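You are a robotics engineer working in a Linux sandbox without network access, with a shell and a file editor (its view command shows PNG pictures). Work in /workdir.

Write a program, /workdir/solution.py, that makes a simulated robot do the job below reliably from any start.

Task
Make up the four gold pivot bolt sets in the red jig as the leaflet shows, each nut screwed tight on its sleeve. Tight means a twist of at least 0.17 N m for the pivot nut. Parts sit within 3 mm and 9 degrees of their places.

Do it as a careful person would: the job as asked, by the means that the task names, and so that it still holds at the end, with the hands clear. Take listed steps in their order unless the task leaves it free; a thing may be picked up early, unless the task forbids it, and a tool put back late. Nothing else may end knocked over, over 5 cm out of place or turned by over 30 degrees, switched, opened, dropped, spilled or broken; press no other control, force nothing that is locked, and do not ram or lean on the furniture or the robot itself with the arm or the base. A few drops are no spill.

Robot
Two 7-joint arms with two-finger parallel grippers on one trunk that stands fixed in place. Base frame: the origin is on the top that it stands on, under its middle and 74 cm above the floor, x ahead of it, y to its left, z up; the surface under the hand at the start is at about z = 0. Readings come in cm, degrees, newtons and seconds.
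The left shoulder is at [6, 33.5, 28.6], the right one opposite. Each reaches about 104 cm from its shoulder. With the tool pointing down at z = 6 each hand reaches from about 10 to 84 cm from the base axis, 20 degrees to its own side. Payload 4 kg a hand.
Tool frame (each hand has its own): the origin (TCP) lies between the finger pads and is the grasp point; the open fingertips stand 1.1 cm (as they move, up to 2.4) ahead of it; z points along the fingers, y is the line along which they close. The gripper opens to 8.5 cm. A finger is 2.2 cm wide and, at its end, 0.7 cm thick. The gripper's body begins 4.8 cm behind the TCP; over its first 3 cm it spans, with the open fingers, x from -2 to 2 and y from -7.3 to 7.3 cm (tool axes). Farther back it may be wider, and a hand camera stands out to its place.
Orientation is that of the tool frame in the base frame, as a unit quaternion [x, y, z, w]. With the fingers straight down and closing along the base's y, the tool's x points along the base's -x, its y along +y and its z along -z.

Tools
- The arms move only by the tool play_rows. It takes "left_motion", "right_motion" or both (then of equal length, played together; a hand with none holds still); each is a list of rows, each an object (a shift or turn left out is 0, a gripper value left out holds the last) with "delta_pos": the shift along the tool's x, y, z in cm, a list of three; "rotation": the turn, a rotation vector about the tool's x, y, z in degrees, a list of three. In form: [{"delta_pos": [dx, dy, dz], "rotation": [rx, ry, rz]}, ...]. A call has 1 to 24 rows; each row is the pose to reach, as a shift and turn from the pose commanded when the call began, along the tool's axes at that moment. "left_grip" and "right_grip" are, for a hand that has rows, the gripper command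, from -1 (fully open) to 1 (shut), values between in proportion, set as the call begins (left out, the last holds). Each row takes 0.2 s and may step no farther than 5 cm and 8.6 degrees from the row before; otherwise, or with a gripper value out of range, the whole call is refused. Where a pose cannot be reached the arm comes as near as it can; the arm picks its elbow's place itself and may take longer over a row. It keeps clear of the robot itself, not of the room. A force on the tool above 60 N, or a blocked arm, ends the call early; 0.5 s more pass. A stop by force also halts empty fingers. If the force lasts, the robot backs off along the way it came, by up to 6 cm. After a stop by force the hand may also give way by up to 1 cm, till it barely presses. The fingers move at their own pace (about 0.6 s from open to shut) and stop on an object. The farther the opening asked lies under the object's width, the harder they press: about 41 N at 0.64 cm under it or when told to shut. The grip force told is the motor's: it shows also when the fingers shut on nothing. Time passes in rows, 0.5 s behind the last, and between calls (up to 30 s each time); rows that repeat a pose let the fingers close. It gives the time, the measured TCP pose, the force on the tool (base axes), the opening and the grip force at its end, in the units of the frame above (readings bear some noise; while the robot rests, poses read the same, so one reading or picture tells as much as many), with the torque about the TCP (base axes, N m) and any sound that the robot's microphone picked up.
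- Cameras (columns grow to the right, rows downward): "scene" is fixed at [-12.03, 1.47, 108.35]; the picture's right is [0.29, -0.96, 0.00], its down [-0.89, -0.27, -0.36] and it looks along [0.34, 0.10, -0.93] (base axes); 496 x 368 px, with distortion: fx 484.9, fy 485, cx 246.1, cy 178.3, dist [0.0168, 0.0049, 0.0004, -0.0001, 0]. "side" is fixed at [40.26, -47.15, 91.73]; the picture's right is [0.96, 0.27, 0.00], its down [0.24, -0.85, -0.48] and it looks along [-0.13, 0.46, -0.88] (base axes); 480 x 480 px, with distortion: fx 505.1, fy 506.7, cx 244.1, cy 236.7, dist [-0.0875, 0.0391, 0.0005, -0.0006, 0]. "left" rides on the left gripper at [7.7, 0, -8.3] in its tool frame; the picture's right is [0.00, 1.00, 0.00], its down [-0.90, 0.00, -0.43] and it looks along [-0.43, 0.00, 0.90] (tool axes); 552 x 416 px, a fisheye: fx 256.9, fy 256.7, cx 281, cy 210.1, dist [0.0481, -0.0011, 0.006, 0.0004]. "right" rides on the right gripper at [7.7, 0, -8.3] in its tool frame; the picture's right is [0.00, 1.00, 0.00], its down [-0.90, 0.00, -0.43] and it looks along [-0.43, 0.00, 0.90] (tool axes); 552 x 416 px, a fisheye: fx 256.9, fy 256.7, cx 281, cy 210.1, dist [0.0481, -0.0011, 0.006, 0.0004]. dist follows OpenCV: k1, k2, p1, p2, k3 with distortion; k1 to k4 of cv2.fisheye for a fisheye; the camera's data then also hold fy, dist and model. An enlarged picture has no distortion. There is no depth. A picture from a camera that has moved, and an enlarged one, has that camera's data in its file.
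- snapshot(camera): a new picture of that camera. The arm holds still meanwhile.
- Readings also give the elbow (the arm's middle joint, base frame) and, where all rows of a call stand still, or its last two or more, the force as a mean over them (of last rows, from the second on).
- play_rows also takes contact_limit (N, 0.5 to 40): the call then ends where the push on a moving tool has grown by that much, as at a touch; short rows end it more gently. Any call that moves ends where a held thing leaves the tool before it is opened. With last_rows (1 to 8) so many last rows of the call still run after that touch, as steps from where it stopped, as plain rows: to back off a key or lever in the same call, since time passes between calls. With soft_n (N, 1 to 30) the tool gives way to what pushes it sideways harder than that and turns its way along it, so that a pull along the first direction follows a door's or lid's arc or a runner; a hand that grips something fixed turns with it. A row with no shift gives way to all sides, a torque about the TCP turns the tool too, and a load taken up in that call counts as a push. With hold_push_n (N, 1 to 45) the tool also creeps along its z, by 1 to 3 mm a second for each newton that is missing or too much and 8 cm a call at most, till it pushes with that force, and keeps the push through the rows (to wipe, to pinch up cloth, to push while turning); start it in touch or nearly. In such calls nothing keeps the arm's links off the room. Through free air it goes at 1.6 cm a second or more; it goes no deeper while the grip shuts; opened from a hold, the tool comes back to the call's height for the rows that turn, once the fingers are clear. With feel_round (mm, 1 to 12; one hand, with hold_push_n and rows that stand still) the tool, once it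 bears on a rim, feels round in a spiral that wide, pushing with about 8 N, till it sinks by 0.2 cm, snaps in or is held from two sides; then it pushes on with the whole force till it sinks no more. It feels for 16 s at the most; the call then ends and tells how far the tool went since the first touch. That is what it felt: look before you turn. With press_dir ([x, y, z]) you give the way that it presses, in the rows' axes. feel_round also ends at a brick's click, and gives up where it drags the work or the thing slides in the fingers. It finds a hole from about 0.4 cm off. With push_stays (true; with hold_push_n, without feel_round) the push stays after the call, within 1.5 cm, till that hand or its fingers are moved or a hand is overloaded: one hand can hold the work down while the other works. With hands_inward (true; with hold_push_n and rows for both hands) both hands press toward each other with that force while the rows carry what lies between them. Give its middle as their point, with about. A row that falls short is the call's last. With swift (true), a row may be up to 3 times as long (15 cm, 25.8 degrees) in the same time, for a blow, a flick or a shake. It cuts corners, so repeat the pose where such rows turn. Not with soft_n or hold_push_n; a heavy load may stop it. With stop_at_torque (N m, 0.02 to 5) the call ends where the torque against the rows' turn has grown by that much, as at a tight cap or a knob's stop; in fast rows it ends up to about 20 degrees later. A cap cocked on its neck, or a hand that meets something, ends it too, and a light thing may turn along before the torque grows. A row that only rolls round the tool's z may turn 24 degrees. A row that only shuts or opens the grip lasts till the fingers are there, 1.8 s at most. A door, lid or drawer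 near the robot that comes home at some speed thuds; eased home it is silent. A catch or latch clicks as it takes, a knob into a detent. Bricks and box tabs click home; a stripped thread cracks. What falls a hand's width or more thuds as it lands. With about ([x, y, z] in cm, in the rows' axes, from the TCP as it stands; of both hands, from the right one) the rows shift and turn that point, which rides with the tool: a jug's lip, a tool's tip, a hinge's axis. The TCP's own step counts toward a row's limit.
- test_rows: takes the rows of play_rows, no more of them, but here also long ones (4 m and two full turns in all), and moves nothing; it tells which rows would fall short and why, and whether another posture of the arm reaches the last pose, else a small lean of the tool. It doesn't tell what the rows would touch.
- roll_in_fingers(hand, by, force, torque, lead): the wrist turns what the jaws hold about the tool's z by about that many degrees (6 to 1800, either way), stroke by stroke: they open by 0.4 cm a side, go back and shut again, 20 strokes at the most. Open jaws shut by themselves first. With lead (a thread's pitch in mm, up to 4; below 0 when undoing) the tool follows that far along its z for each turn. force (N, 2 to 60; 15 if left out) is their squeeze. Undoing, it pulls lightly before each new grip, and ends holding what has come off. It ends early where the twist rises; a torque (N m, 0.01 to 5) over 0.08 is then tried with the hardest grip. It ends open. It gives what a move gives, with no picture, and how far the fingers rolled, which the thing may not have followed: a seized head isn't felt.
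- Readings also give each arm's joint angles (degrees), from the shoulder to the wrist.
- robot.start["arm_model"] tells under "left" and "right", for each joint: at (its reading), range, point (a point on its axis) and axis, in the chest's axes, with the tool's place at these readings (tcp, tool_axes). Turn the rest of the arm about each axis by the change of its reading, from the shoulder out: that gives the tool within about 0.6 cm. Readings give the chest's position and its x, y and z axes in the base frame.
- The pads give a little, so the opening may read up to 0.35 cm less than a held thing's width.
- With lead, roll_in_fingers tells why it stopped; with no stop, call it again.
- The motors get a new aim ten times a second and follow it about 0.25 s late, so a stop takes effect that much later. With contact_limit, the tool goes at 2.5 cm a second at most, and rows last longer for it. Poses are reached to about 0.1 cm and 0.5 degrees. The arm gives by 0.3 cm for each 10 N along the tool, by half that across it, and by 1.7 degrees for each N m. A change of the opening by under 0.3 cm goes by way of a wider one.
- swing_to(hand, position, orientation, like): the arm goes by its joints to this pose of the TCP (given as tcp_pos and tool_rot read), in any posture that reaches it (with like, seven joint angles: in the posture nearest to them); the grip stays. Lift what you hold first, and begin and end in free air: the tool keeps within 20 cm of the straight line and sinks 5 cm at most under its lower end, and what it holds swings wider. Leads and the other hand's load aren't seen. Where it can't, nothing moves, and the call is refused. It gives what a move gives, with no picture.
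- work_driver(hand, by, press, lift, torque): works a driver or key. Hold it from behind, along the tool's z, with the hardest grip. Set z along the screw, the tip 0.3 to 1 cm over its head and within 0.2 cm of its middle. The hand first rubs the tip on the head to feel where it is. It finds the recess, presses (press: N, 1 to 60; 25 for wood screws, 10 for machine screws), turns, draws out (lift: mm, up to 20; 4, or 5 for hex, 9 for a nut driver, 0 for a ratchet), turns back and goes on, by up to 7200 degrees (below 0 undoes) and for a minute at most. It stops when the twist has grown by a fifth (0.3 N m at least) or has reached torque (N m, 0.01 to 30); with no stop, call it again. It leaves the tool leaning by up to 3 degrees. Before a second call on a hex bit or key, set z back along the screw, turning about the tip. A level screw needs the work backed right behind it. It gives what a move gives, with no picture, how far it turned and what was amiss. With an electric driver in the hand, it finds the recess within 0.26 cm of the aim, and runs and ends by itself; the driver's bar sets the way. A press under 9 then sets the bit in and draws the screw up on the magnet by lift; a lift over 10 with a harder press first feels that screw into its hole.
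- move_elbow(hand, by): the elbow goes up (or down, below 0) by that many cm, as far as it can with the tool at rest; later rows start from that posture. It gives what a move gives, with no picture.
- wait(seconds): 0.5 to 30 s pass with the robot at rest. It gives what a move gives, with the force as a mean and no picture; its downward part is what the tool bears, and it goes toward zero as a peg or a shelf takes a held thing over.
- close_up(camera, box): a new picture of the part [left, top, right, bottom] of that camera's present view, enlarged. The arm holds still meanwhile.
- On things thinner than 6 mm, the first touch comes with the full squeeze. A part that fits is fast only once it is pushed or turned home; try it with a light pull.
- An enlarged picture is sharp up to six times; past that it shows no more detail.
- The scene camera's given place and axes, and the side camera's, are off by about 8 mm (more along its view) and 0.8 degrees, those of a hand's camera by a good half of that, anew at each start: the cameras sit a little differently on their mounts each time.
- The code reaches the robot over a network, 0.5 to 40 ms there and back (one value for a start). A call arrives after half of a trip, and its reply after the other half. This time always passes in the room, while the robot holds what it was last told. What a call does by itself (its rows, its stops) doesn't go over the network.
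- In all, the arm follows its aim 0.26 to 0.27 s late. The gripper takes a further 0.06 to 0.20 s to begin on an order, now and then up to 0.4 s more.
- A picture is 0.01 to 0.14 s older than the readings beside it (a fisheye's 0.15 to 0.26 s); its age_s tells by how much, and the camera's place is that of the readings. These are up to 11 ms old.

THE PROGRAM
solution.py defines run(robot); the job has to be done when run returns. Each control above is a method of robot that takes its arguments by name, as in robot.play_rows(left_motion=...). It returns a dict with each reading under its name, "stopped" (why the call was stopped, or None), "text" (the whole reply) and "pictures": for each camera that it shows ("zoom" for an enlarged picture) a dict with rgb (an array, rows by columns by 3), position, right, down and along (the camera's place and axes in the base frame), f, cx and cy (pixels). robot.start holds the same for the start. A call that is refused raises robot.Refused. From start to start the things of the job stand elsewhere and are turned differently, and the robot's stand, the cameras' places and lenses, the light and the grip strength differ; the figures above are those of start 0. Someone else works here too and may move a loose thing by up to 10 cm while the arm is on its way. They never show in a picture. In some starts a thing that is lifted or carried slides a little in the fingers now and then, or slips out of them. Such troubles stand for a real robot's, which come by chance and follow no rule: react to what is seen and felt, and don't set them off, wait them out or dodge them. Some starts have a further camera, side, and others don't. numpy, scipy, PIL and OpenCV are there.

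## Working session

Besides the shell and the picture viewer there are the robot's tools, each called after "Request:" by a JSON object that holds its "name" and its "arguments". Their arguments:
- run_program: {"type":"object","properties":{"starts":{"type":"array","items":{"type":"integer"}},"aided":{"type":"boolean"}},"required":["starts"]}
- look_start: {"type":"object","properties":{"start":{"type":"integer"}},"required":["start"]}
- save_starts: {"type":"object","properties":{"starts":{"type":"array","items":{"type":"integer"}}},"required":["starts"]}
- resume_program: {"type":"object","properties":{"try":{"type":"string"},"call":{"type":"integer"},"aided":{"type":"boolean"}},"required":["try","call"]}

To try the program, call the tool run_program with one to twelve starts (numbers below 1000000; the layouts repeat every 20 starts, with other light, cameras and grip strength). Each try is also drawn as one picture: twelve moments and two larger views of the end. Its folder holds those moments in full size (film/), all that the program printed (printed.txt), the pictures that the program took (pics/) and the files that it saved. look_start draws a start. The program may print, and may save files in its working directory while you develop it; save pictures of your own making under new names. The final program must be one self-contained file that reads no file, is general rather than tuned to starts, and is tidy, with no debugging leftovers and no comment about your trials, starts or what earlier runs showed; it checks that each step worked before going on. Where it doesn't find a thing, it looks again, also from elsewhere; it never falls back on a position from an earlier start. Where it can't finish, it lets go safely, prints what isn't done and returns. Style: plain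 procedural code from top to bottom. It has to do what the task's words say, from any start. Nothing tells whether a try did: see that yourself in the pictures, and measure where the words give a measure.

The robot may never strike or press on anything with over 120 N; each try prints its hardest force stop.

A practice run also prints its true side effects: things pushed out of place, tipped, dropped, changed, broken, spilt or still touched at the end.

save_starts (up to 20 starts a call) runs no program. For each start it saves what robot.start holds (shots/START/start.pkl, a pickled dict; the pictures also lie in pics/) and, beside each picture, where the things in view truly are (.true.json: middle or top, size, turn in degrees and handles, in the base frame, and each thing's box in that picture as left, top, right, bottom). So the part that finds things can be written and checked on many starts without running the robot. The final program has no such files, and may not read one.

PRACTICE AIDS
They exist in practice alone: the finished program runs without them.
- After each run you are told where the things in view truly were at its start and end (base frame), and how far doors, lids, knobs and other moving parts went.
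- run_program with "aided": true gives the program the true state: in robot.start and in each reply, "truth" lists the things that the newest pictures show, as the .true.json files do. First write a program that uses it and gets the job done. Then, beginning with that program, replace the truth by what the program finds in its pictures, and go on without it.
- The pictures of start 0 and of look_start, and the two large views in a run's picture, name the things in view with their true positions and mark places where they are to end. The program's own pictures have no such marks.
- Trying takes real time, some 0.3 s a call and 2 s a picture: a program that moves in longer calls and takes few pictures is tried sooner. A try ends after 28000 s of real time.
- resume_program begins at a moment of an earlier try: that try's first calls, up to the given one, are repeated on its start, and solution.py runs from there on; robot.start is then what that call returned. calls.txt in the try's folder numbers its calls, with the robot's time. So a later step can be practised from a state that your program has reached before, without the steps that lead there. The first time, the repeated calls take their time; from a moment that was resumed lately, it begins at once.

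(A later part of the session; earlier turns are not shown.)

```bash
cd /workdir && cat dev/src/10_head.py dev/src/20_geom.py dev/src/30_arm.py dev/src/40_cam.py
```

```text
"""Make up the four pivot bolt sets in the red jig: bolts, washers, sleeves, then nuts.

Lengths are in cm and angles in degrees. A pose is a 4 x 4 matrix in the base frame.
A part's own frame has its origin in the middle of its foot and its z along its axis.
"""
from types import SimpleNamespace

import cv2
import numpy as np
from scipy import ndimage
from scipy.optimize import least_squares
from scipy.spatial.transform import Rotation

# The robot.
HANDS = ("left", "right")
SIDE = {"left": 1, "right": -1}
SHOULDER = {"left": np.array([6, 33.0, 28.6]), "right": np.array([6, -33.0, 28.6])}
UPPER_ARM, FOREARM, WRIST_TO_TCP = 42.1, 31.4, 31.0
FULL_OPENING = 8.5
CAMERA_IN_TOOL = np.array([[0, -0.9025, -0.4307, 7.7], [1, 0, 0, 0], [0, -0.4307, 0.9025, -8.3], [0, 0, 0, 1]])
FINGER_ROW = 236  # The fingers show below this row of a hand camera's picture.

# The jig, in its own frame: y runs along the pockets, x away from the labels.
POCKET_PITCH = 6.6
PLATE_TOP, COLLAR_TOP = 0.8, 1.73
PLATE_X, PLATE_HALF_LENGTH = (-4.22, 2.97), 13.2
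COLLAR_FLATS, POCKET_FLATS = 3.68, 2.54

# The parts. Width is where the fingers grip, radius that of the widest place.
KINDS = {
    "long bolt": SimpleNamespace(colour="gold", height=9.0, width=1.6, radius=1.39, count=2),
    "short bolt": SimpleNamespace(colour="gold", height=6.5, width=1.6, radius=1.39, count=2),
    "washer": SimpleNamespace(colour="gold", height=0.3, width=3.0, radius=1.5, count=4),
    "black sleeve": SimpleNamespace(colour="dark", height=6.4, width=2.6, radius=1.3, count=2),
    "white sleeve": SimpleNamespace(colour="white", height=3.9, width=2.6, radius=1.3, count=2),
    "nut": SimpleNamespace(colour="gold", height=1.3, width=2.4, radius=1.39, count=4),
}
HEX_FLATS, HEAD_HEIGHT = 2.4, 1.0
PEG_SHOULDER = 2.6  # The washers wait at this height on their rack.

LEAFLET_WIDTH, LEAFLET_HEIGHT, LEAFLET_LEAN, LEAFLET_DEPTH = 42.5, 31.0, 30.0, 19.5

SURVEY_HEIGHT = 27.0


# ---------------------------------------------------------------- geometry

def shift(x, y, z=0.0):
    pose = np.eye(4)
    pose[:3, 3] = x, y, z
    return pose


def spin(x, y, z):
    """The pose for a rotation vector."""
    pose = np.eye(4)
    pose[:3, :3] = cv2.Rodrigues(np.radians([x, y, z]))[0]
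    return pose


def nudge(six):
    """The pose for three shifts and a rotation vector."""
    return shift(*six[:3]) @ spin(*six[3:])


def difference(start, end):
    """The nudge that leads from one pose to another, in the first one's axes."""
    step = np.linalg.inv(start) @ end
    return np.r_[step[:3, 3], Rotation.from_matrix(step[:3, :3]).as_rotvec(degrees=True)]


def apply(pose, points):
    return np.asarray(points, float) @ pose[:3, :3].T + pose[:3, 3]


def wrap(angle, period=360.0):
    return (angle + period / 2) % period - period / 2


def bearing(vector):
    return np.degrees(np.arctan2(vector[1], vector[0]))


def tool_pose(position, yaw, lean=0.0):
    """The tool pointing down, its camera behind it as seen along yaw; lean tips the fingers along yaw."""
    return shift(*position) @ spin(0, 0, yaw) @ spin(0, 180 - lean, 0)


def yaw_and_lean(pose):
    return wrap(bearing(pose[:3, 1]) - 90), np.degrees(np.arctan2(-pose[2, 0], -pose[2, 2]))


def ring(radius, z, corners=36):
    angles = np.arange(corners) * 2 * np.pi / corners
    return np.c_[radius * np.cos(angles), radius * np.sin(angles), np.full(corners, z)]


def hexagon(flats, z):
    """A hexagon with two corners on the x axis."""
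    return ring(flats / np.sqrt(3), z, 6)


# ---------------------------------------------------------------- moving the arms

def measured(job, hand):
    pose = shift(*job.readings[hand + "_tcp_pos"])
    pose[:3, :3] = Rotation.from_quat(job.readings[hand + "_tool_rot"]).as_matrix()
    return pose


def opening(job, hand):
    return job.readings[hand + "_gripper_width"]


def as_rows(steps):
    return [{"delta_pos": [float(v) for v in s[:3]], "rotation": [float(v) for v in s[3:]]} for s in steps]


def play(job, hand, steps, width=None, **options):
    """Play nudges from the commanded pose, and keep track of that pose. Returns why the call was stopped."""
    if width is not None:
        options[hand + "_grip"] = float(np.clip(1 - 2 * width / FULL_OPENING, -1, 1))
    reply = job.robot.play_rows(**{hand + "_motion": as_rows(steps)}, **options)
    job.readings.update(reply)
    aim = job.aim[hand] @ nudge(steps[-1])
    error = difference(aim, measured(job, hand))
    astray = reply["stopped"] or np.abs(error[:3]).max() > 0.4 or np.abs(error[3:]).max() > 2
    job.aim[hand] = aim @ nudge(error if astray else 0.4 * error)
    return reply["stopped"]


def follow(job, hand, poses, settle=0, **options):
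    """Go through closely spaced poses and rest for some rows at the last."""
    poses = list(poses) + list(poses[-1:]) * settle
    for first in range(0, len(poses), 20):
        stopped = play(job, hand, [difference(job.aim[hand], p) for p in poses[first:first + 20]], **options)
        if stopped:
            return stopped
    return None


def line(start, end, step=3.0):
    """Poses on the straight way from one pose to another."""
    whole = difference(start, end)
    count = int(max(np.linalg.norm(whole[:3]) / step, np.linalg.norm(whole[3:]) / 7)) + 1
    return [start @ nudge(whole * k / count) for k in range(1, count + 1)]


def move(job, hand, pose, step=3.0, **options):
    return follow(job, hand, line(job.aim[hand], pose, step), **options)


def set_grip(job, hand, width):
    play(job, hand, [np.zeros(6)], width=width)


def wrist_angle(hand, pose):
    """Roughly the last joint's turn: 0 with the camera on the far side from the shoulder."""
    wrist = apply(pose, [0, 0, -WRIST_TO_TCP]) - SHOULDER[hand]
    return wrap(yaw_and_lean(pose)[0] - bearing(wrist) + 180)


def sweep(hand, start, end, via=()):
    """Poses from start to end through the points via, turning the way that the last joint allows."""
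    (yaw0, lean0), (yaw1, lean1) = yaw_and_lean(start), yaw_and_lean(end)
    turn = wrist_angle(hand, end) - wrist_angle(hand, start)
    turn += wrap(yaw1 - yaw0 - turn)
    points = np.array([start[:3, 3], *via, end[:3, 3]])
    along = np.r_[0, np.cumsum(np.linalg.norm(np.diff(points, axis=0), axis=1) + 1e-6)]
    count = int(max(along[-1] / 3.5, np.hypot(turn, lean1 - lean0) / 7.5)) + 1
    return [tool_pose([np.interp(t * along[-1], along, c) for c in points.T], yaw0 + t * turn,
                      lean0 + t * (lean1 - lean0)) for t in np.arange(1, count + 1) / count]


# ---------------------------------------------------------------- pictures

def as_view(job, hand, picture):
    """A picture with its camera's pose as told and as corrected for the mount."""
    told = shift(*picture["position"])
    told[:3, :3] = np.array([picture["right"], picture["down"], picture["along"]]).T
    return SimpleNamespace(hand=hand, rgb=np.asarray(picture["rgb"], np.float32), told=told,
                           pose=told @ nudge(job.mount[hand]),
                           focal=np.array([picture["f"], picture.get("fy", picture["f"])]),
                           centre=np.array([picture["cx"], picture["cy"]]),
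                           fisheye=picture["dist"] if picture.get("model") == "fisheye" else None)


def fisheye_radius(view, angle):
    return angle * np.polyval([*view.fisheye[::-1], 1], angle ** 2)


def project(view, points, pose=None):
    """The pixels of points in the base frame."""
    pose = view.pose if pose is None else pose
    local = (np.asarray(points, float) - pose[:3, 3]) @ pose[:3, :3]
    across, depth = local[..., :2], local[..., 2:]
    if view.fisheye is None:
        return across / np.maximum(depth, 0.1) * view.focal + view.centre
    radius = np.linalg.norm(across, axis=-1, keepdims=True) + 1e-9
    return across / radius * fisheye_radius(view, np.arctan2(radius, depth)) * view.focal + view.centre


def on_level(view, pixels, z):
    """Where the rays through these pixels meet the height z."""
    across = (np.asarray(pixels, float) - view.centre) / view.focal
    if view.fisheye is not None:
        radius = np.linalg.norm(across, axis=-1, keepdims=True) + 1e-9
        angles = np.linspace(0, 1.5, 300)
        across = across / radius * np.tan(np.interp(radius, fisheye_radius(view, angles), angles))
    rays = across @ view.pose[:3, :2].T + view.pose[:3, 2]
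    return view.pose[:3, 3] + rays * (z - view.pose[2, 3]) / np.minimum(rays[..., 2:], -0.01)


def in_sight(view, points):
    """Whether all these points lie well within a picture and clear of the fingers."""
    pixels = project(view, points)
    if view.fisheye is None:
        return bool(np.all((pixels > 4) & (pixels < np.array(view.rgb.shape[1::-1]) - 5)))
    return bool(np.all((pixels[..., 1] > 1) & (pixels[..., 1] < FINGER_ROW - 1)
                       & (np.linalg.norm(pixels - view.centre, axis=-1) < 1.09 * view.focal[0])))


def scale(view, pose):
    """About how many pixels a centimetre takes up at a pose."""
    return view.focal[0] / np.linalg.norm(pose[:3, 3] - view.pose[:3, 3])


def snapshot(job, hand):
    return as_view(job, hand, job.robot.snapshot(camera=hand)["pictures"][hand])


def close_up(job, hand, point, radius):
    """An enlarged view of what lies within radius of a point."""
    lens = job.lens[hand]
    camera = measured(job, hand) @ CAMERA_IN_TOOL @ nudge(job.mount[hand])
    half = float(np.clip(lens.focal[0] * np.arctan2(radius, np.linalg.norm(point - camera[:3, 3])), 40, 150))
    u, v = np.clip(project(lens, point, camera), half, np.array(lens.rgb.shape[1::-1]) - half).tolist()
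    reply = job.robot.close_up(camera=hand, box=[u - half, v - half, u + half, v + half])
    return as_view(job, hand, reply["pictures"]["zoom"])
```

```bash
cd /workdir && cat dev/src/45_see.py dev/src/50_room.py
```

```text
def colours(view):
    """Masks of the colours in a wide picture, judged against the bare table in it."""
    rgb = cv2.GaussianBlur(view.rgb, (0, 0), 0.7)
    rows, columns = np.indices(rgb.shape[:2])
    pixels = np.dstack([columns, rows])
    ground = on_level(view, pixels, 0)
    seen = (rows < FINGER_ROW) & (np.linalg.norm(pixels - view.centre, axis=-1) < 1.1 * view.focal[0])
    table = np.median(rgb[seen & (np.abs(ground[..., 0] - 27) < 20) & (np.abs(ground[..., 1]) < 55)], axis=0)
    red, green, blue = np.log((rgb / table + 0.08) / 1.08).transpose(2, 0, 1)
    yellowness, brightness = (red + green) / 2 - blue, (red + green + blue) / 3
    gloss = np.where(np.abs(yellowness) < 0.09, yellowness, 0)
    yellowness -= cv2.medianBlur((gloss * 1000 + 100.5).astype(np.uint8), 61) / 1000 - 0.1
    masks = {"red": (red - green > 0.3) & (red - green > 2 * (green - blue))}
    masks["gold"] = (yellowness > 0.22) & (green - blue > 0.15) & ~masks["red"]
    masks["dark"] = (brightness < -0.65) & (yellowness < -0.04)
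    masks["white"] = (brightness >= -0.65) & (yellowness < -0.06)
    masks["table"] = np.abs(yellowness - 0.04) < 0.1
    return {"seen": seen, **{name: mask & seen for name, mask in masks.items()}}


def sample(image, pixels):
    pixels = pixels.astype(np.float32)
    return cv2.remap(image.astype(np.float32, copy=False), pixels[..., 0], pixels[..., 1], cv2.INTER_LINEAR)


def votes(views, colour, points):
    """In how many wide views each point of a grid shows a colour."""
    return sum(sample(view.masks[colour], project(view, points)) for view in views)


def grid(xs, ys, z):
    x, y = np.meshgrid(xs, ys, indexing="ij")
    return np.dstack([x, y, np.full(x.shape, z)])


def largest_patch(mask):
    labels, count = ndimage.label(mask)
    return labels == 1 + np.argmax(np.bincount(labels.ravel(), minlength=2)[1:])


# ---------------------------------------------------------------- outlines

def inside(pixels, polygon):
    """How far each pixel lies inside the hull of a polygon."""
    hull = cv2.convexHull(polygon.astype(np.float32))
    return np.array([cv2.pointPolygonTest(hull, (float(u), float(v)), True) for u, v in pixels])


def contour(view, pose, corners, spacing):
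    """Points of a convex body that lie on its outline in a view, with their pixels and outward normals."""
    pixels = project(view, apply(pose, corners))
    order = cv2.convexHull(pixels.astype(np.float32), returnPoints=False)[:, 0]
    after = np.roll(order, -1)
    sides = pixels[after] - pixels[order]
    lengths = np.linalg.norm(sides, axis=1) + 1e-9
    ends = np.cumsum(lengths)
    places = np.arange(spacing / 2, ends[-1], spacing)
    side = np.searchsorted(ends, places)
    share = (1 - (ends[side] - places) / lengths[side])[:, None]
    points = corners[order[side]] * (1 - share) + corners[after[side]] * share
    return points, project(view, apply(pose, points)), (sides / lengths[:, None])[side][:, ::-1] * [1, -1]


def outline(view, pose, shape, spacing=5.0):
    """The visible edge points of a shape, in its own frame, and the normals that point off it in the picture."""
    found = []
    for solid in shape.solids:
        points, pixels, normals = contour(view, pose, solid, spacing)
        shown = np.ones(len(points), bool)
        for other in shape.solids:
            if other is not solid:
                shown &= inside(pixels, project(view, apply(pose, other))) < 0
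        found.append((points[shown], normals[shown]))
    for mouth, foot in shape.bores:
        for rim, other in ((mouth, foot), (foot, mouth)):
            points, pixels, normals = contour(view, pose, rim, spacing)
            shown = inside(pixels, project(view, apply(pose, other))) > 0
            found.append((points[shown], -normals[shown]))
    for rim in shape.rims:
        found.append(contour(view, pose, rim, spacing)[::2])
    points, normals = (np.vstack(column) for column in zip(*found))
    pixels = project(view, apply(pose, points))
    shown = np.all((pixels > 6) & (pixels < np.array(view.rgb.shape[1::-1]) - 7), axis=1)
    return points[shown], normals[shown]


def slopes(image):
    """An image's derivatives along its columns and rows."""
    image = cv2.GaussianBlur(image.astype(np.float32), (0, 0), 1.2)
    return cv2.Sobel(image, -1, 1, 0, scale=0.125), cv2.Sobel(image, -1, 0, 1, scale=0.125)


def edge_strength(gradient, pixels, normals):
    """The change along each normal, at a row of pixels for each. With one channel only a rise counts."""
    du, dv = (np.atleast_3d(sample(image, pixels)) for image in gradient)
    change = du * normals[:, None, :1] + dv * normals[:, None, 1:]
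    return np.maximum(change[..., 0], 0) if change.shape[2] == 1 else np.linalg.norm(change, axis=2)


def best_offset(gradient, pixels, normals, reach):
    """How well an outline can lie on edges when slid over the picture by up to reach pixels, and that slide."""
    steps = np.arange(-reach, reach + 0.1, 2.0)
    offsets = grid(steps, steps, 0)[..., :2].reshape(-1, 2)
    scores = np.tanh(edge_strength(gradient, pixels[:, None] + offsets, normals) / 3).mean(axis=0)
    return scores.max(), offsets[scores.argmax()]


def nearest_edges(gradient, pixels, normals, reach):
    """The strongest edge within reach along each normal, and whether there is one."""
    offsets = np.arange(-reach, reach + 0.1, 0.2)
    profile = edge_strength(gradient, pixels[:, None] + normals[:, None] * offsets[:, None], normals)
    best = profile.argmax(axis=1)
    found = (profile.max(axis=1) > 1) & (best > 0) & (best < len(offsets) - 1)
    return pixels + normals * offsets[best, None], found


# ---------------------------------------------------------------- the jig and the cameras' mounts

def pocket(index):
    """A pocket's floor in the jig's frame."""
    return shift(0, (index - 1.5) * POCKET_PITCH, PLATE_TOP)


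def jig_shape():
    depth = COLLAR_TOP - PLATE_TOP
    collar = np.vstack([hexagon(COLLAR_FLATS, 0), hexagon(COLLAR_FLATS, depth)])
    bore = hexagon(POCKET_FLATS, depth - 0.15), hexagon(POCKET_FLATS, 0)
    return SimpleNamespace(solids=[apply(pocket(k), collar) for k in range(4)],
                           bores=[apply(pocket(k), bore) for k in range(4)], rims=[])


def find_jig(views):
    """The jig's rough pose, from the red patch on the table that the wide views agree on."""
    points = grid(np.arange(5, 65, 0.2), np.arange(-55, 55, 0.2), PLATE_TOP)
    red = votes(views, "red", points)
    patch = largest_patch(ndimage.binary_closing((red > 0.9) & (red > 0.55 * votes(views, "seen", points)),
                                                 iterations=3))
    plate = ndimage.binary_opening(ndimage.binary_fill_holes(patch), np.ones((17, 17)))
    if plate.sum() < 100:
        return None
    middle, size, angle = cv2.minAreaRect(points[plate][:, :2].astype(np.float32))
    if abs(max(size) - 2 * PLATE_HALF_LENGTH) > 3:
        return None
    return shift(*middle) @ spin(0, 0, wrap(angle + 90 * (size[0] > size[1]), 180)) @ shift(-np.mean(PLATE_X), 0)


def redness_slopes(view):
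    return slopes((view.rgb[..., 0] - 1.13 * view.rgb[..., 1]) * 60 / view.rgb.mean())


def fit_jig(job, hand, views):
    """Fit the jig's pose and a camera's mount to the collars' edges. Returns whether the fit is good."""
    shape = jig_shape()
    views = [view for view in views if sum(in_sight(view, (job.jig @ pocket(k))[:3, 3]) for k in range(4)) >= 2]
    gradients = [redness_slopes(view) for view in views]

    def jig_at(values):
        return job.jig @ shift(*values[:2]) @ spin(0, 0, values[2])

    def misfit(values, edges):
        jig, mount = jig_at(values), nudge(values[3:])
        errors = [((project(view, apply(jig, points), view.told @ mount) - pixels) * normals).sum(axis=1)
                  for view, points, pixels, normals in edges]
        return np.concatenate(errors + [values[3:]])

    values = np.r_[0, 0, 0, job.mount[hand]]
    for slide, reach in ((2.6, 4), (0.8, 3), (0, 3), (0, 2.5)):
        jig, edges, total = jig_at(values), [], 100
        for view, gradient in zip(views, gradients):
            view.pose = view.told @ nudge(values[3:])
            points, normals = outline(view, jig, shape, 0.25 * scale(view, jig))
            pixels = project(view, apply(jig, points))
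            pixels += best_offset(gradient, pixels[::2], normals[::2], slide * scale(view, jig))[1]
            pixels, found = nearest_edges(gradient, pixels, normals, reach)
            edges.append((view, points[found], pixels[found], normals[found]))
            total += len(points)
        values = least_squares(misfit, values, args=(edges,), loss="soft_l1", f_scale=0.7).x
    log("fit_jig", hand, values.round(3), (np.abs(misfit(values, edges)) < 1.5).sum() / total)  # DEV
    if (np.abs(misfit(values, edges)) < 1.5).sum() < 0.5 * total:
        return False
    job.jig, job.mount[hand] = jig_at(values), values[3:]
    return True


# ---------------------------------------------------------------- what is in the way

def block(pose, half_sizes, rounding=0.0):
    """An obstacle: a box about a pose, widened all round its z by rounding. It can so be a cylinder too."""
    return SimpleNamespace(pose=pose, half_sizes=np.array(half_sizes, float), rounding=rounding)


def distance(obstacle, points):
    beyond = np.abs((points - obstacle.pose[:3, 3]) @ obstacle.pose[:3, :3]) - obstacle.half_sizes
    across = (np.linalg.norm(np.maximum(beyond[..., :2], 0), axis=-1) + np.minimum(beyond[..., :2].max(axis=-1), 0)
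              - obstacle.rounding)
    along = beyond[..., 2]
    return np.hypot(np.maximum(across, 0), np.maximum(along, 0)) + np.minimum(np.maximum(across, along), 0)


def robot_blocks():
    """The arms' columns and the foot and pole of the head."""
    columns = [block(shift(*SHOULDER[hand][:2], 17), (0, 0, 17), 5.0) for hand in HANDS]
    return columns + [block(shift(-3.5, 0, 6), (0, 0, 6), 6.0), block(shift(-9, 0, 40), (0, 0, 40), 3.0)]


def leaflet_blocks(jig, points, paper):
    """The leaning leaflet and its stand, from a mask of the paper on a grid in the jig's frame."""
    columns = np.flatnonzero(paper.any(axis=0))
    if len(columns) < 50:
        return []
    front = points[paper.argmax(axis=0)[columns], columns]
    front = front[front[:, 0] < np.median(front[:, 0]) + 2.5]
    dx, dy, x, y = cv2.fitLine(front[:, :2].astype(np.float32), cv2.DIST_L1, 0, 0.01, 0.001).ravel()
    middle = (front[0, 1] + front[-1, 1]) / 2
    foot = jig @ shift(x + (middle - y) * dx / dy, middle) @ spin(0, 0, wrap(bearing((dx, dy)) - 90, 180))
    sheet = foot @ spin(0, LEAFLET_LEAN, 0) @ shift(1, 0, LEAFLET_HEIGHT / 2)
    return [block(sheet, (1.2, LEAFLET_WIDTH / 2, LEAFLET_HEIGHT / 2)),
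            block(foot @ shift(LEAFLET_DEPTH / 2, 0), (LEAFLET_DEPTH / 2, LEAFLET_WIDTH / 2, 0.6)),
            block(foot @ shift(LEAFLET_DEPTH - 5, 0), (5, LEAFLET_WIDTH / 2 - 2, 16))]


def find_room(job, views):
    """Map the walls, the leaflet, the racks and the yellow tape from where the views show no bare table."""
    cell = 0.25
    points = grid(np.arange(-45, 55, cell), np.arange(-85, 75, cell), 0)
    places = apply(job.jig, points)
    seen = votes(views, "seen", places)
    share = {colour: votes(views, colour, places) / np.maximum(seen, 1) for colour in ("table", "white", "gold")}
    bare = ndimage.binary_opening(share["table"] > 0.6, np.ones((9, 9)))
    back, left = points[bare.sum(axis=1) > 10 / cell, 0, 0].max(), points[0, bare.sum(axis=0) > 10 / cell, 1].max()
    job.walls = [block(job.jig @ shift(back + 50.3, 0), (50, 300, 300)),
                 block(job.jig @ shift(0, left + 50.3), (300, 50, 300))]
    covered = (seen > 0.9) & (points[..., 0] < back - 1) & (points[..., 1] < left - 1) & (places[..., 0] > 13)

    paper = ndimage.binary_closing(covered & (share["white"] > 0.5) & (share["table"] < 0.3), iterations=4)
    paper = largest_patch(ndimage.binary_opening(ndimage.binary_fill_holes(paper), np.ones((33, 33))))
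    job.leaflet = leaflet_blocks(job.jig, points, paper)

    tape = places[largest_patch(share["gold"] > 0.7)][:, :2].astype(np.float32)
    long_enough = len(tape) > 0 and np.ptp(tape, axis=0).max() > 15
    job.tape = cv2.fitLine(tape, cv2.DIST_HUBER, 0, 0.01, 0.001).reshape(2, 2) if long_enough else None

    things = covered & (share["table"] < 0.5) & ~ndimage.binary_dilation(paper, iterations=4)
    things &= off_tape(job, places) > 1.7
    things = ndimage.binary_fill_holes(ndimage.binary_closing(things, iterations=2))
    labels, count = ndimage.label(ndimage.distance_transform_edt(things) > 2 / cell)
    job.racks = []
    for label in range(1, count + 1):
        middle, size, angle = cv2.minAreaRect(places[labels == label][:, :2].astype(np.float32))
        pose = shift(*middle) @ spin(0, 0, angle)
        if max(size) > 8 and all(distance(known, pose[:3, 3]) > 3 for known in job.leaflet + jig_blocks(job)):
            job.racks.append(block(pose, (size[0] / 2 + 2, size[1] / 2 + 2, 5.5)))
    log("room", back, left, [b.pose[:2, 3].round(1) for b in job.leaflet[1:2]], [(b.pose[:2, 3].round(1), b.half_sizes.round(1)) for b in job.racks])  # DEV


def off_tape(job, places):
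    """How far places on the table lie from the middle of the tape."""
    if job.tape is None:
        return np.full(places.shape[:-1], np.inf)
    (dx, dy), origin = job.tape
    return np.abs((places[..., :2] - origin) @ [dy, -dx])


def jig_blocks(job):
    plate = block(job.jig @ shift(np.mean(PLATE_X), 0), (np.ptp(PLATE_X) / 2, PLATE_HALF_LENGTH, PLATE_TOP))
    ears = block(job.jig, (1.2, PLATE_HALF_LENGTH + 2.1, PLATE_TOP + 0.3))
    collars = [block(job.jig @ pocket(k), (0, 0, COLLAR_TOP - PLATE_TOP), 2.1) for k in range(4)]
    return [plate, ears] + collars
```

```bash
cd /workdir && cat dev/src/55_parts.py dev/wrap.py dev/build dev/lib.py dev/e5.py tmp/t2.py tmp/t3.py tmp/truth.py
```

```text
# ---------------------------------------------------------------- finding the parts

def part_shape(kind):
    """A part as convex solids, see-through bores and further rims on its top."""
    height, radius = KINDS[kind].height, KINDS[kind].width / 2
    if "bolt" in kind:
        head = np.vstack([hexagon(HEX_FLATS, 0.1), hexagon(HEX_FLATS, HEAD_HEIGHT), ring(1.15, 0)])
        shank = np.vstack([ring(radius, HEAD_HEIGHT), ring(radius, height - 0.13), ring(radius - 0.13, height)])
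        return SimpleNamespace(solids=[head, shank], bores=[], rims=[])
    if kind == "nut":
        body = np.vstack([hexagon(HEX_FLATS, 0.12), hexagon(HEX_FLATS, height - 0.12), ring(1.15, 0),
                          ring(1.15, height)])
        return SimpleNamespace(solids=[body], bores=[(ring(0.7, height - 0.13), ring(0.7, 0.13))], rims=[])
    body = np.vstack([ring(radius, 0.02), ring(radius, height - 0.02)])
    if kind == "washer":
        return SimpleNamespace(solids=[body], bores=[(ring(0.85, height), ring(0.85, 0))], rims=[])
    return SimpleNamespace(solids=[body], bores=[], rims=[ring(0.87, height - 0.1)])


def middle_of(part):
    return apply(part.pose, [0, 0, KINDS[part.kind].height / 2])


def is_upright(part):
    return part.pose[2, 2] > 0.9


def part_blocks(part):
    kind = KINDS[part.kind]
    body = block(part.pose @ shift(0, 0, kind.height / 2), (0, 0, kind.height / 2), kind.width / 2)
    foot = min(kind.height, 1.2) / 2
    return [body, block(part.pose @ shift(0, 0, foot), (0, 0, foot), kind.radius)]


def resting_poses(kind, heading):
    """The ways a part can rest about the origin: standing, or fallen with its length along heading."""
    if kind == "washer":
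        return [shift(0, 0, PEG_SHOULDER), np.eye(4)]
    height = KINDS[kind].height
    droop = np.degrees(0.4 / (height - HEAD_HEIGHT)) if "bolt" in kind else 0
    fallen = shift(-height / 2, 0, 1.25) @ spin(0, 90 + droop, 0) @ spin(0, 0, 30)
    turns = (0, 180) if "bolt" in kind else (0, 45, 90, 135)
    return [np.eye(4)] + [spin(0, 0, heading + turn) @ fallen for turn in turns]


def silhouette(view, part):
    """A part's mask in a window of a wide view, and that window; None where it is not wholly in sight."""
    solids = [apply(part.pose, solid) for solid in part.shape.solids]
    if not in_sight(view, np.vstack(solids)):
        return None
    solids = [project(view, solid) for solid in solids]
    low = np.maximum(np.vstack(solids).min(axis=0) - 7, 0).astype(int)
    high = np.minimum(np.vstack(solids).max(axis=0) + 8, view.rgb.shape[1::-1]).astype(int)
    mask = np.zeros((high - low)[::-1], np.uint8)
    for pixels in solids:
        cv2.fillConvexPoly(mask, cv2.convexHull(((pixels - low) * 16).astype(np.int32)), 1, shift=4)
    return mask > 0, np.s_[low[1]:high[1], low[0]:high[0]]


def likeness(view, part):
    """How well a part's silhouette matches a patch of its colour that no other part explains, from 0 to 1."""
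    drawn = silhouette(view, part)
    if drawn is None:
        return None
    mask, window = drawn
    patch = view.patches[KINDS[part.kind].colour][window]
    near = cv2.dilate(mask.astype(np.uint8), np.ones((11, 11))) > 0
    return (mask & patch).sum() / (mask | (patch & near)).sum()


def part_patches(job, view):
    """The masks of the parts' colours with holes filled and the tape taken out."""
    gold = view.masks["gold"].copy()
    pixels = np.argwhere(gold)[:, ::-1]
    places = on_level(view, pixels, 0)
    taped = off_tape(job, places) < 2.0
    if taped.any():
        along = np.outer([-6, -4.5, -3.2, 3.2, 4.5, 6], [*job.tape[0], 0])
        logs = np.log(cv2.GaussianBlur(view.rgb, (0, 0), 0.7) + 25)
        others = project(view, places[taped, None] + along)
        u, v = pixels[taped].T
        alike = np.abs(sample(logs, others) - logs[v, u][:, None]).max(axis=2) < 0.16
        gold[v, u] = alike.sum(axis=1) < 2
    masks = {"gold": gold, "dark": view.masks["dark"], "white": view.masks["white"]}
    return {colour: ndimage.binary_opening(ndimage.binary_fill_holes(ndimage.binary_closing(mask)), iterations=2)
            for colour, mask in masks.items()}


def guesses(view):
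    """Parts that might account for the coloured patches in one wide view."""
    found = []
    for colour, patches in view.patches.items():
        labels, count = ndimage.label(patches)
        for label in range(1, count + 1):
            pixels = np.argwhere(labels == label)[:, ::-1]
            places = on_level(view, pixels, 1.2)
            if len(pixels) < 30 or np.ptp(places, axis=0).max() > 22:
                continue
            heading = bearing(np.linalg.eigh(np.cov(places[:, :2].T))[1][:, 1])
            for kind in [kind for kind in KINDS if KINDS[kind].colour == colour]:
                shape = part_shape(kind)
                for pose in resting_poses(kind, heading):
                    part = SimpleNamespace(kind=kind, shape=shape, pose=pose)
                    if centre_on(view, part, pixels.mean(axis=0)) and (likeness(view, part) or 0) > 0.5:
                        found.append(part)
    return found


def centre_on(view, part, pixel):
    """Slide a part over the table till its silhouette's centre is at a pixel."""
    level = middle_of(part)[2]
    target = on_level(view, pixel, level)
    part.pose = shift(*(target - middle_of(part))) @ part.pose
    drawn = silhouette(view, part)
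    if drawn is None:
        return False
    mask, (rows, columns) = drawn
    centre = np.argwhere(mask).mean(axis=0)[::-1] + [columns.start, rows.start]
    part.pose = shift(*(target - on_level(view, centre, level))) @ part.pose
    return True


def may_rest_there(job, part):
    foot = middle_of(part) * [1, 1, 0]
    if any(distance(obstacle, foot) < 0.3 for obstacle in job.walls + job.leaflet + robot_blocks()) or foot[0] < -8:
        return False
    if any(np.hypot(*(fitted.pose[:2, 3] - foot[:2])) < 2 for stack in job.stacks for fitted in stack):
        return False
    on_rack = any(distance(rack, foot) < -1 for rack in job.racks)
    if part.pose[2, 3] > 2:
        return on_rack
    return KINDS[part.kind].colour == "gold" and not on_rack or not (on_rack or distance(jig_blocks(job)[0], foot) < 0)


def find_parts(job, views):
    """The loose parts that several wide views agree on, the surest first."""
    def agreement(part):
        scores = sorted((s for s in (likeness(view, part) for view in views) if s is not None), reverse=True)
        return np.mean((scores + [0.45, 0.45, 0.45])[:3]) + (0.0 if is_upright(part) else -0.06) - (0.05 if part.kind == "washer" and part.pose[2, 3] < 1 else 0)

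    def explain(part):
        for view in views:
            drawn = silhouette(view, part)
            if drawn is not None:
                for patches in view.patches.values():
                    patches[drawn[1]] &= ~ndimage.binary_dilation(drawn[0])

    for view in views:
        view.patches = part_patches(job, view)
    for stack in job.stacks:
        for part in stack:
            explain(part)
    waiting = [part for view in views for part in guesses(view) if may_rest_there(job, part)]
    for part in waiting:
        part.score = agreement(part)
    parts = []
    while waiting:
        best = max(waiting, key=lambda part: part.score)
        if best.score < 0.5:
            break
        score = agreement(best)
        if score < best.score - 0.01:
            best.score = score
            continue
        parts.append(best)
        explain(best)
        waiting = [part for part in waiting if min(distance(b, middle_of(part)) for b in part_blocks(best)) > 0.5]
    return parts




# ======== development wrapper
import pickle as _pk, time as _tm, traceback as _tb, sys as _sys
_LOG=open('log.txt','w'); _SH=[]; _N=[0,0]; _TR={}
def log(*a): print(*a,file=_LOG,flush=True)
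_print=print
def print(*a,**k):
    if 'file' in k: return _print(*a,**k)
    _print('##',*a,file=_LOG,flush=True)
def _flush():
    if _SH:
        _pk.dump(_SH,open(f'shots{_N[1]}.pkl','wb')); _N[1]+=1; _SH.clear()
class _Proxy:
    def __init__(s,r): s._r=r; s.start=r.start; s.Refused=r.Refused; s.last=dict(r.start); s.npic=0
    def __getattr__(s,name):
        f=getattr(s._r,name)
        def call(**k):
            fr=_sys._getframe(1); st=[]
            while fr and fr.f_code.co_name!='run': st.append(fr.f_code.co_name); fr=fr.f_back
            st='/'.join([x for x in st if x not in('play','follow','move','close_up','snapshot','<listcomp>','<genexpr>')][:2][::-1])
            try: r=f(**k)
            except s.Refused as e: log('REFUSED',name,st,e); raise
            _N[0]+=1
            if name in('snapshot','close_up'):
                p=dict(list(r['pictures'].values())[0]); h=k['camera']
                p['png']=cv2.imencode('.png',np.asarray(p.pop('rgb')))[1]
                p.update(tag=st,hand=h,truth=r.get('truth'),call=_N[0],readings={a:b for a,b in s.last.items() if a.startswith(('left_','right_'))})
                _TR['truth']=r.get('truth')
                _SH.append(p); log(_N[0],st,'pic',s.npic); s.npic+=1
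                if len(_SH)>=30:_flush()
            elif name=='test_rows':
                log(_N[0],st,'test',{a:b for a,b in r.items() if a not in('text','pictures','truth','stopped')})
            else:
                s.last.update(r)
                h=k.get('hand') or ('left' if 'left_motion' in k else 'right')
                o={a:(len(b) if 'motion' in a else round(b,2) if isinstance(b,float) else b) for a,b in k.items()}
                extra=[l[:110] for l in r['text'].split('\n') if not l.startswith(('left_','right_','chest','time')) and 'joints allow' not in l]
                T=shift(0,0); T[:3,:3]=Rotation.from_quat(r[h+'_tool_rot']).as_matrix()
                log(_N[0],st,h[0].upper(),'' if name=='play_rows' else name,' '.join(f"{a.replace(h+'_','')[:7]}={b}" for a,b in o.items()),'t',r.get('time'),r[h+'_tcp_pos'],'yl %.1f %.1f'%yaw_and_lean(T),'F',r[h+'_wrist_force'],'Tz',r[h+'_wrist_torque'][2],'w',r[h+'_gripper_width'],'g',r[h+'_grip_force'],'q',[round(a) for a in r[h+'_joint angles']],*extra)
            return r
        return call
_run=run
def run(robot):
    t=_tm.time()
    try: _run(_Proxy(robot))
    except Exception: log(_tb.format_exc()); raise
    finally: _flush(); log('real',round(_tm.time()-t),'cpu',round(_tm.process_time()))
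#!/bin/bash
cd /workdir
if [ "$1" = final ]; then cat dev/src/*.py | grep -v '# DEV$' > solution.py; else cat dev/src/*.py $1 dev/wrap.py > solution.py; fi
python3 -m py_compile solution.py; date
import sys,glob; sys.path[:0]=['/workdir/dev','/workdir/tmp']
from mont import load,mont
from truth import truth
import types
S=types.ModuleType('S'); S.log=print
exec(compile(''.join(open(f).read() for f in sorted(glob.glob('/workdir/dev/src/*.py'))),'/workdir/tmp/all.py','exec'),S.__dict__)
open('/workdir/tmp/all.py','w').write(''.join(open(f).read() for f in sorted(glob.glob('/workdir/dev/src/*.py'))))
globals().update({k:v for k,v in S.__dict__.items() if not k.startswith('__')})
np.set_printoptions(suppress=True,linewidth=200,precision=3)
def blank(): return SimpleNamespace(mount={h:np.zeros(6) for h in HANDS})
def run(robot):
    job=SimpleNamespace(robot=robot,readings=dict(robot.start),mount={h:np.zeros(6) for h in HANDS})
    job.aim={h:measured(job,h) for h in HANDS}
    job.lens={h:as_view(job,h,robot.start['pictures'][h]) for h in HANDS}
    park={'left':tool_pose([33,35,45],180),'right':tool_pose([22,-57,45],125)}
    for h in HANDS:
        p=job.aim[h][:3,3]; q7=job.readings[h+'_joint angles'][6]
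        move(job,h,shift(0,0,max(0,SURVEY_HEIGHT-p[2]))@job.aim[h])
        move(job,h,tool_pose([38,30*SIDE[h],36],60*np.sign(q7)*SIDE[h]))
    follow(job,'left',sweep('left',job.aim['left'],park['left']))
    V=[]
    for h in('right','left'):
        s=SIDE[h]
        for x,y,yaw in [(36,35,90),(30,12,90),(22,6,180),(42,30,180)]+[(30,55,180)]*(h=='right'):
            follow(job,h,sweep(h,job.aim[h],tool_pose([x,y*s,SURVEY_HEIGHT],yaw*s)),settle=2)
            V.append(snapshot(job,h))
        g=np.stack(np.meshgrid(np.arange(0,70,.25),np.arange(-50,50,.25),[.8],indexing='ij'),-1)[:,:,0]
        votes=0
        for v in V:
            uv=project(v,g).astype(np.float32); o=cv2.remap(v.rgb,uv[...,0],uv[...,1],1); votes=votes+((o[...,0]>1.5*o[...,1])&(o[...,0]>50))
        n,l,st,_=cv2.connectedComponentsWithStats(cv2.morphologyEx((votes>=2).astype(np.uint8),cv2.MORPH_CLOSE,np.ones((5,5)))); k=1+st[1:,4].argmax()
        J=np.r_[cv2.minAreaRect(g[l==k][:,:2].astype(np.float32))[0],.8]; log('jig',J)
        az=bearing(J-SHOULDER[h])
        for dx,dy,z,w in [(-2,0,24,-60),(0,6,14,-130),(0,-6,14,-40),(0,6,14,40),(0,-6,14,130),(-2,0,24,60)]:
            follow(job,h,sweep(h,job.aim[h],tool_pose([J[0]+dx,J[1]+dy,z],az+w-180)),settle=3)
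            close_up(job,h,J+[0,dy/2,0],11)
        for tp in [tool_pose([14,-35*s,3],-100*s,25),tool_pose([14,-35*s,3],-120*s,30),tool_pose([14,35*s,3],180,0)]:
            robot.test_rows(**{h+'_motion':as_rows([difference(job.aim[h],shift(0,0,12)@tp),difference(job.aim[h],tp)])})
        robot.test_rows(**{h+'_motion':as_rows([[0,0,0,0,0,a] for a in(20,100,200,260,330)])})
        follow(job,h,sweep(h,job.aim[h],park[h]))
import sys; sys.path.insert(0,'/workdir/dev')
from lib import *
import time,pickle
def prep(run,n=None):
    P=load(run)[:n]; job=blank()
    V=[as_view(job,p['hand'],p) for p in P]
    W=[v for v in V if v.fisheye is not None]
    for v in W: v.masks=colours(v)
    job.jig=find_jig(W)
    for h in HANDS: assert fit_jig(job,h,[v for v in V if v.hand==h])
    for v in V: v.pose=v.told@nudge(job.mount[v.hand])
    return job,W
if __name__=='__main__':
  ims=[]
  for run in sys.argv[1:]:
    job,W=prep(run)
    G=apply(job.jig,grid(np.arange(50,-40,-.2),np.arange(70,-70,-.2),0))
    seen=votes(W,'seen',G)+1e-3
    im=np.dstack([votes(W,'gold',G)/seen,votes(W,'table',G)/seen*.6,votes(W,'white',G)/seen])
    ims.append((im*255).astype(np.uint8))
  mont(ims,2,700)
from t2 import *
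def report(parts,T):
    T=[dict(t) for t in T]
    for t in T: t['kind']=t['name'].replace('pivot ','')
    out=[]
    for p in parts:
        m=middle_of(p); t=min(T,key=lambda t:np.linalg.norm(m-t['centre'])); d=np.linalg.norm(m-t['centre'])
        ok=t['kind']==p.kind and d<.8
        if ok: t['hit']=1
        out.append(f"{p.kind[:2]} {p.score:.2f}/{d:.1f}" if ok else f"\n  FALSE {p.kind} {m.round(1)} up={is_upright(p)} {p.score:.2f} near {t['kind']} {d:.1f}\n")
    print(*out); print('  MISSED',[(t['kind'],t['centre']) for t in T if 'hit' not in t])
if __name__=='__main__':
  ims=[]
  for run in sys.argv[1:]:
    job,W=prep(run); job.stacks=[[]]*4; t=time.time()
    find_room(job,W); t1=time.time(); parts=find_parts(job,W); print(run,round(t1-t,1),round(time.time()-t1,1))
    report(parts,truth(int(run.split('start')[1])%20))
    for v in (W[1],W[3],W[6]):
        im=v.rgb.astype(np.uint8).copy()
        for b in job.leaflet[:1]+job.racks+robot_blocks():
            c=np.array([[x,y,z] for x in(-1,1) for y in(-1,1) for z in(-1,1)])*b.half_sizes
            pts=[c[i]+(c[j]-c[i])*k for i in range(8) for j in range(i) if bin(i^j).count('1')==1 for k in np.linspace(0,1,30)] if not b.rounding else np.vstack([ring(b.rounding,s*b.half_sizes[2]) for s in(-1,0,1)])
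            for u in project(v,apply(b.pose,pts)): cv2.circle(im,tuple(map(int,u.round())),0,(0,255,0),1)
        ims.append(im)
  mont(ims[:6],3,600)
import json,glob
def truth(s):
    out=[]
    for f in glob.glob(f'/workdir/shots/{s}/pics/*.true.json'):
        for t in json.load(open(f))['things']:
            if not any(o['name']==t['name'] and o['centre']==t['centre'] for o in out): out.append(t)
    return sorted(out,key=lambda t:t['name'])
if __name__=='__main__':
    import numpy as np,cv2
    M=np.full((4*330,5*420,3),255,np.uint8)
    for s in range(20):
        T=truth(s)
        print(s,len(T),' '.join(f"{''.join(w[0] for w in t['name'].split())}({t['centre'][0]:.0f},{t['centre'][1]:.0f})" for t in T))
        P=np.array([t['centre'][:2] for t in T if 'washer' not in t['name']])
        D=np.linalg.norm(P[:,None]-P[None],axis=2)+np.eye(len(P))*99
        print('   mind',D.min().round(1), set((t['name'],tuple(t['size']),tuple(t['foot_top_z'])) for t in T) if s<3 else '')
```

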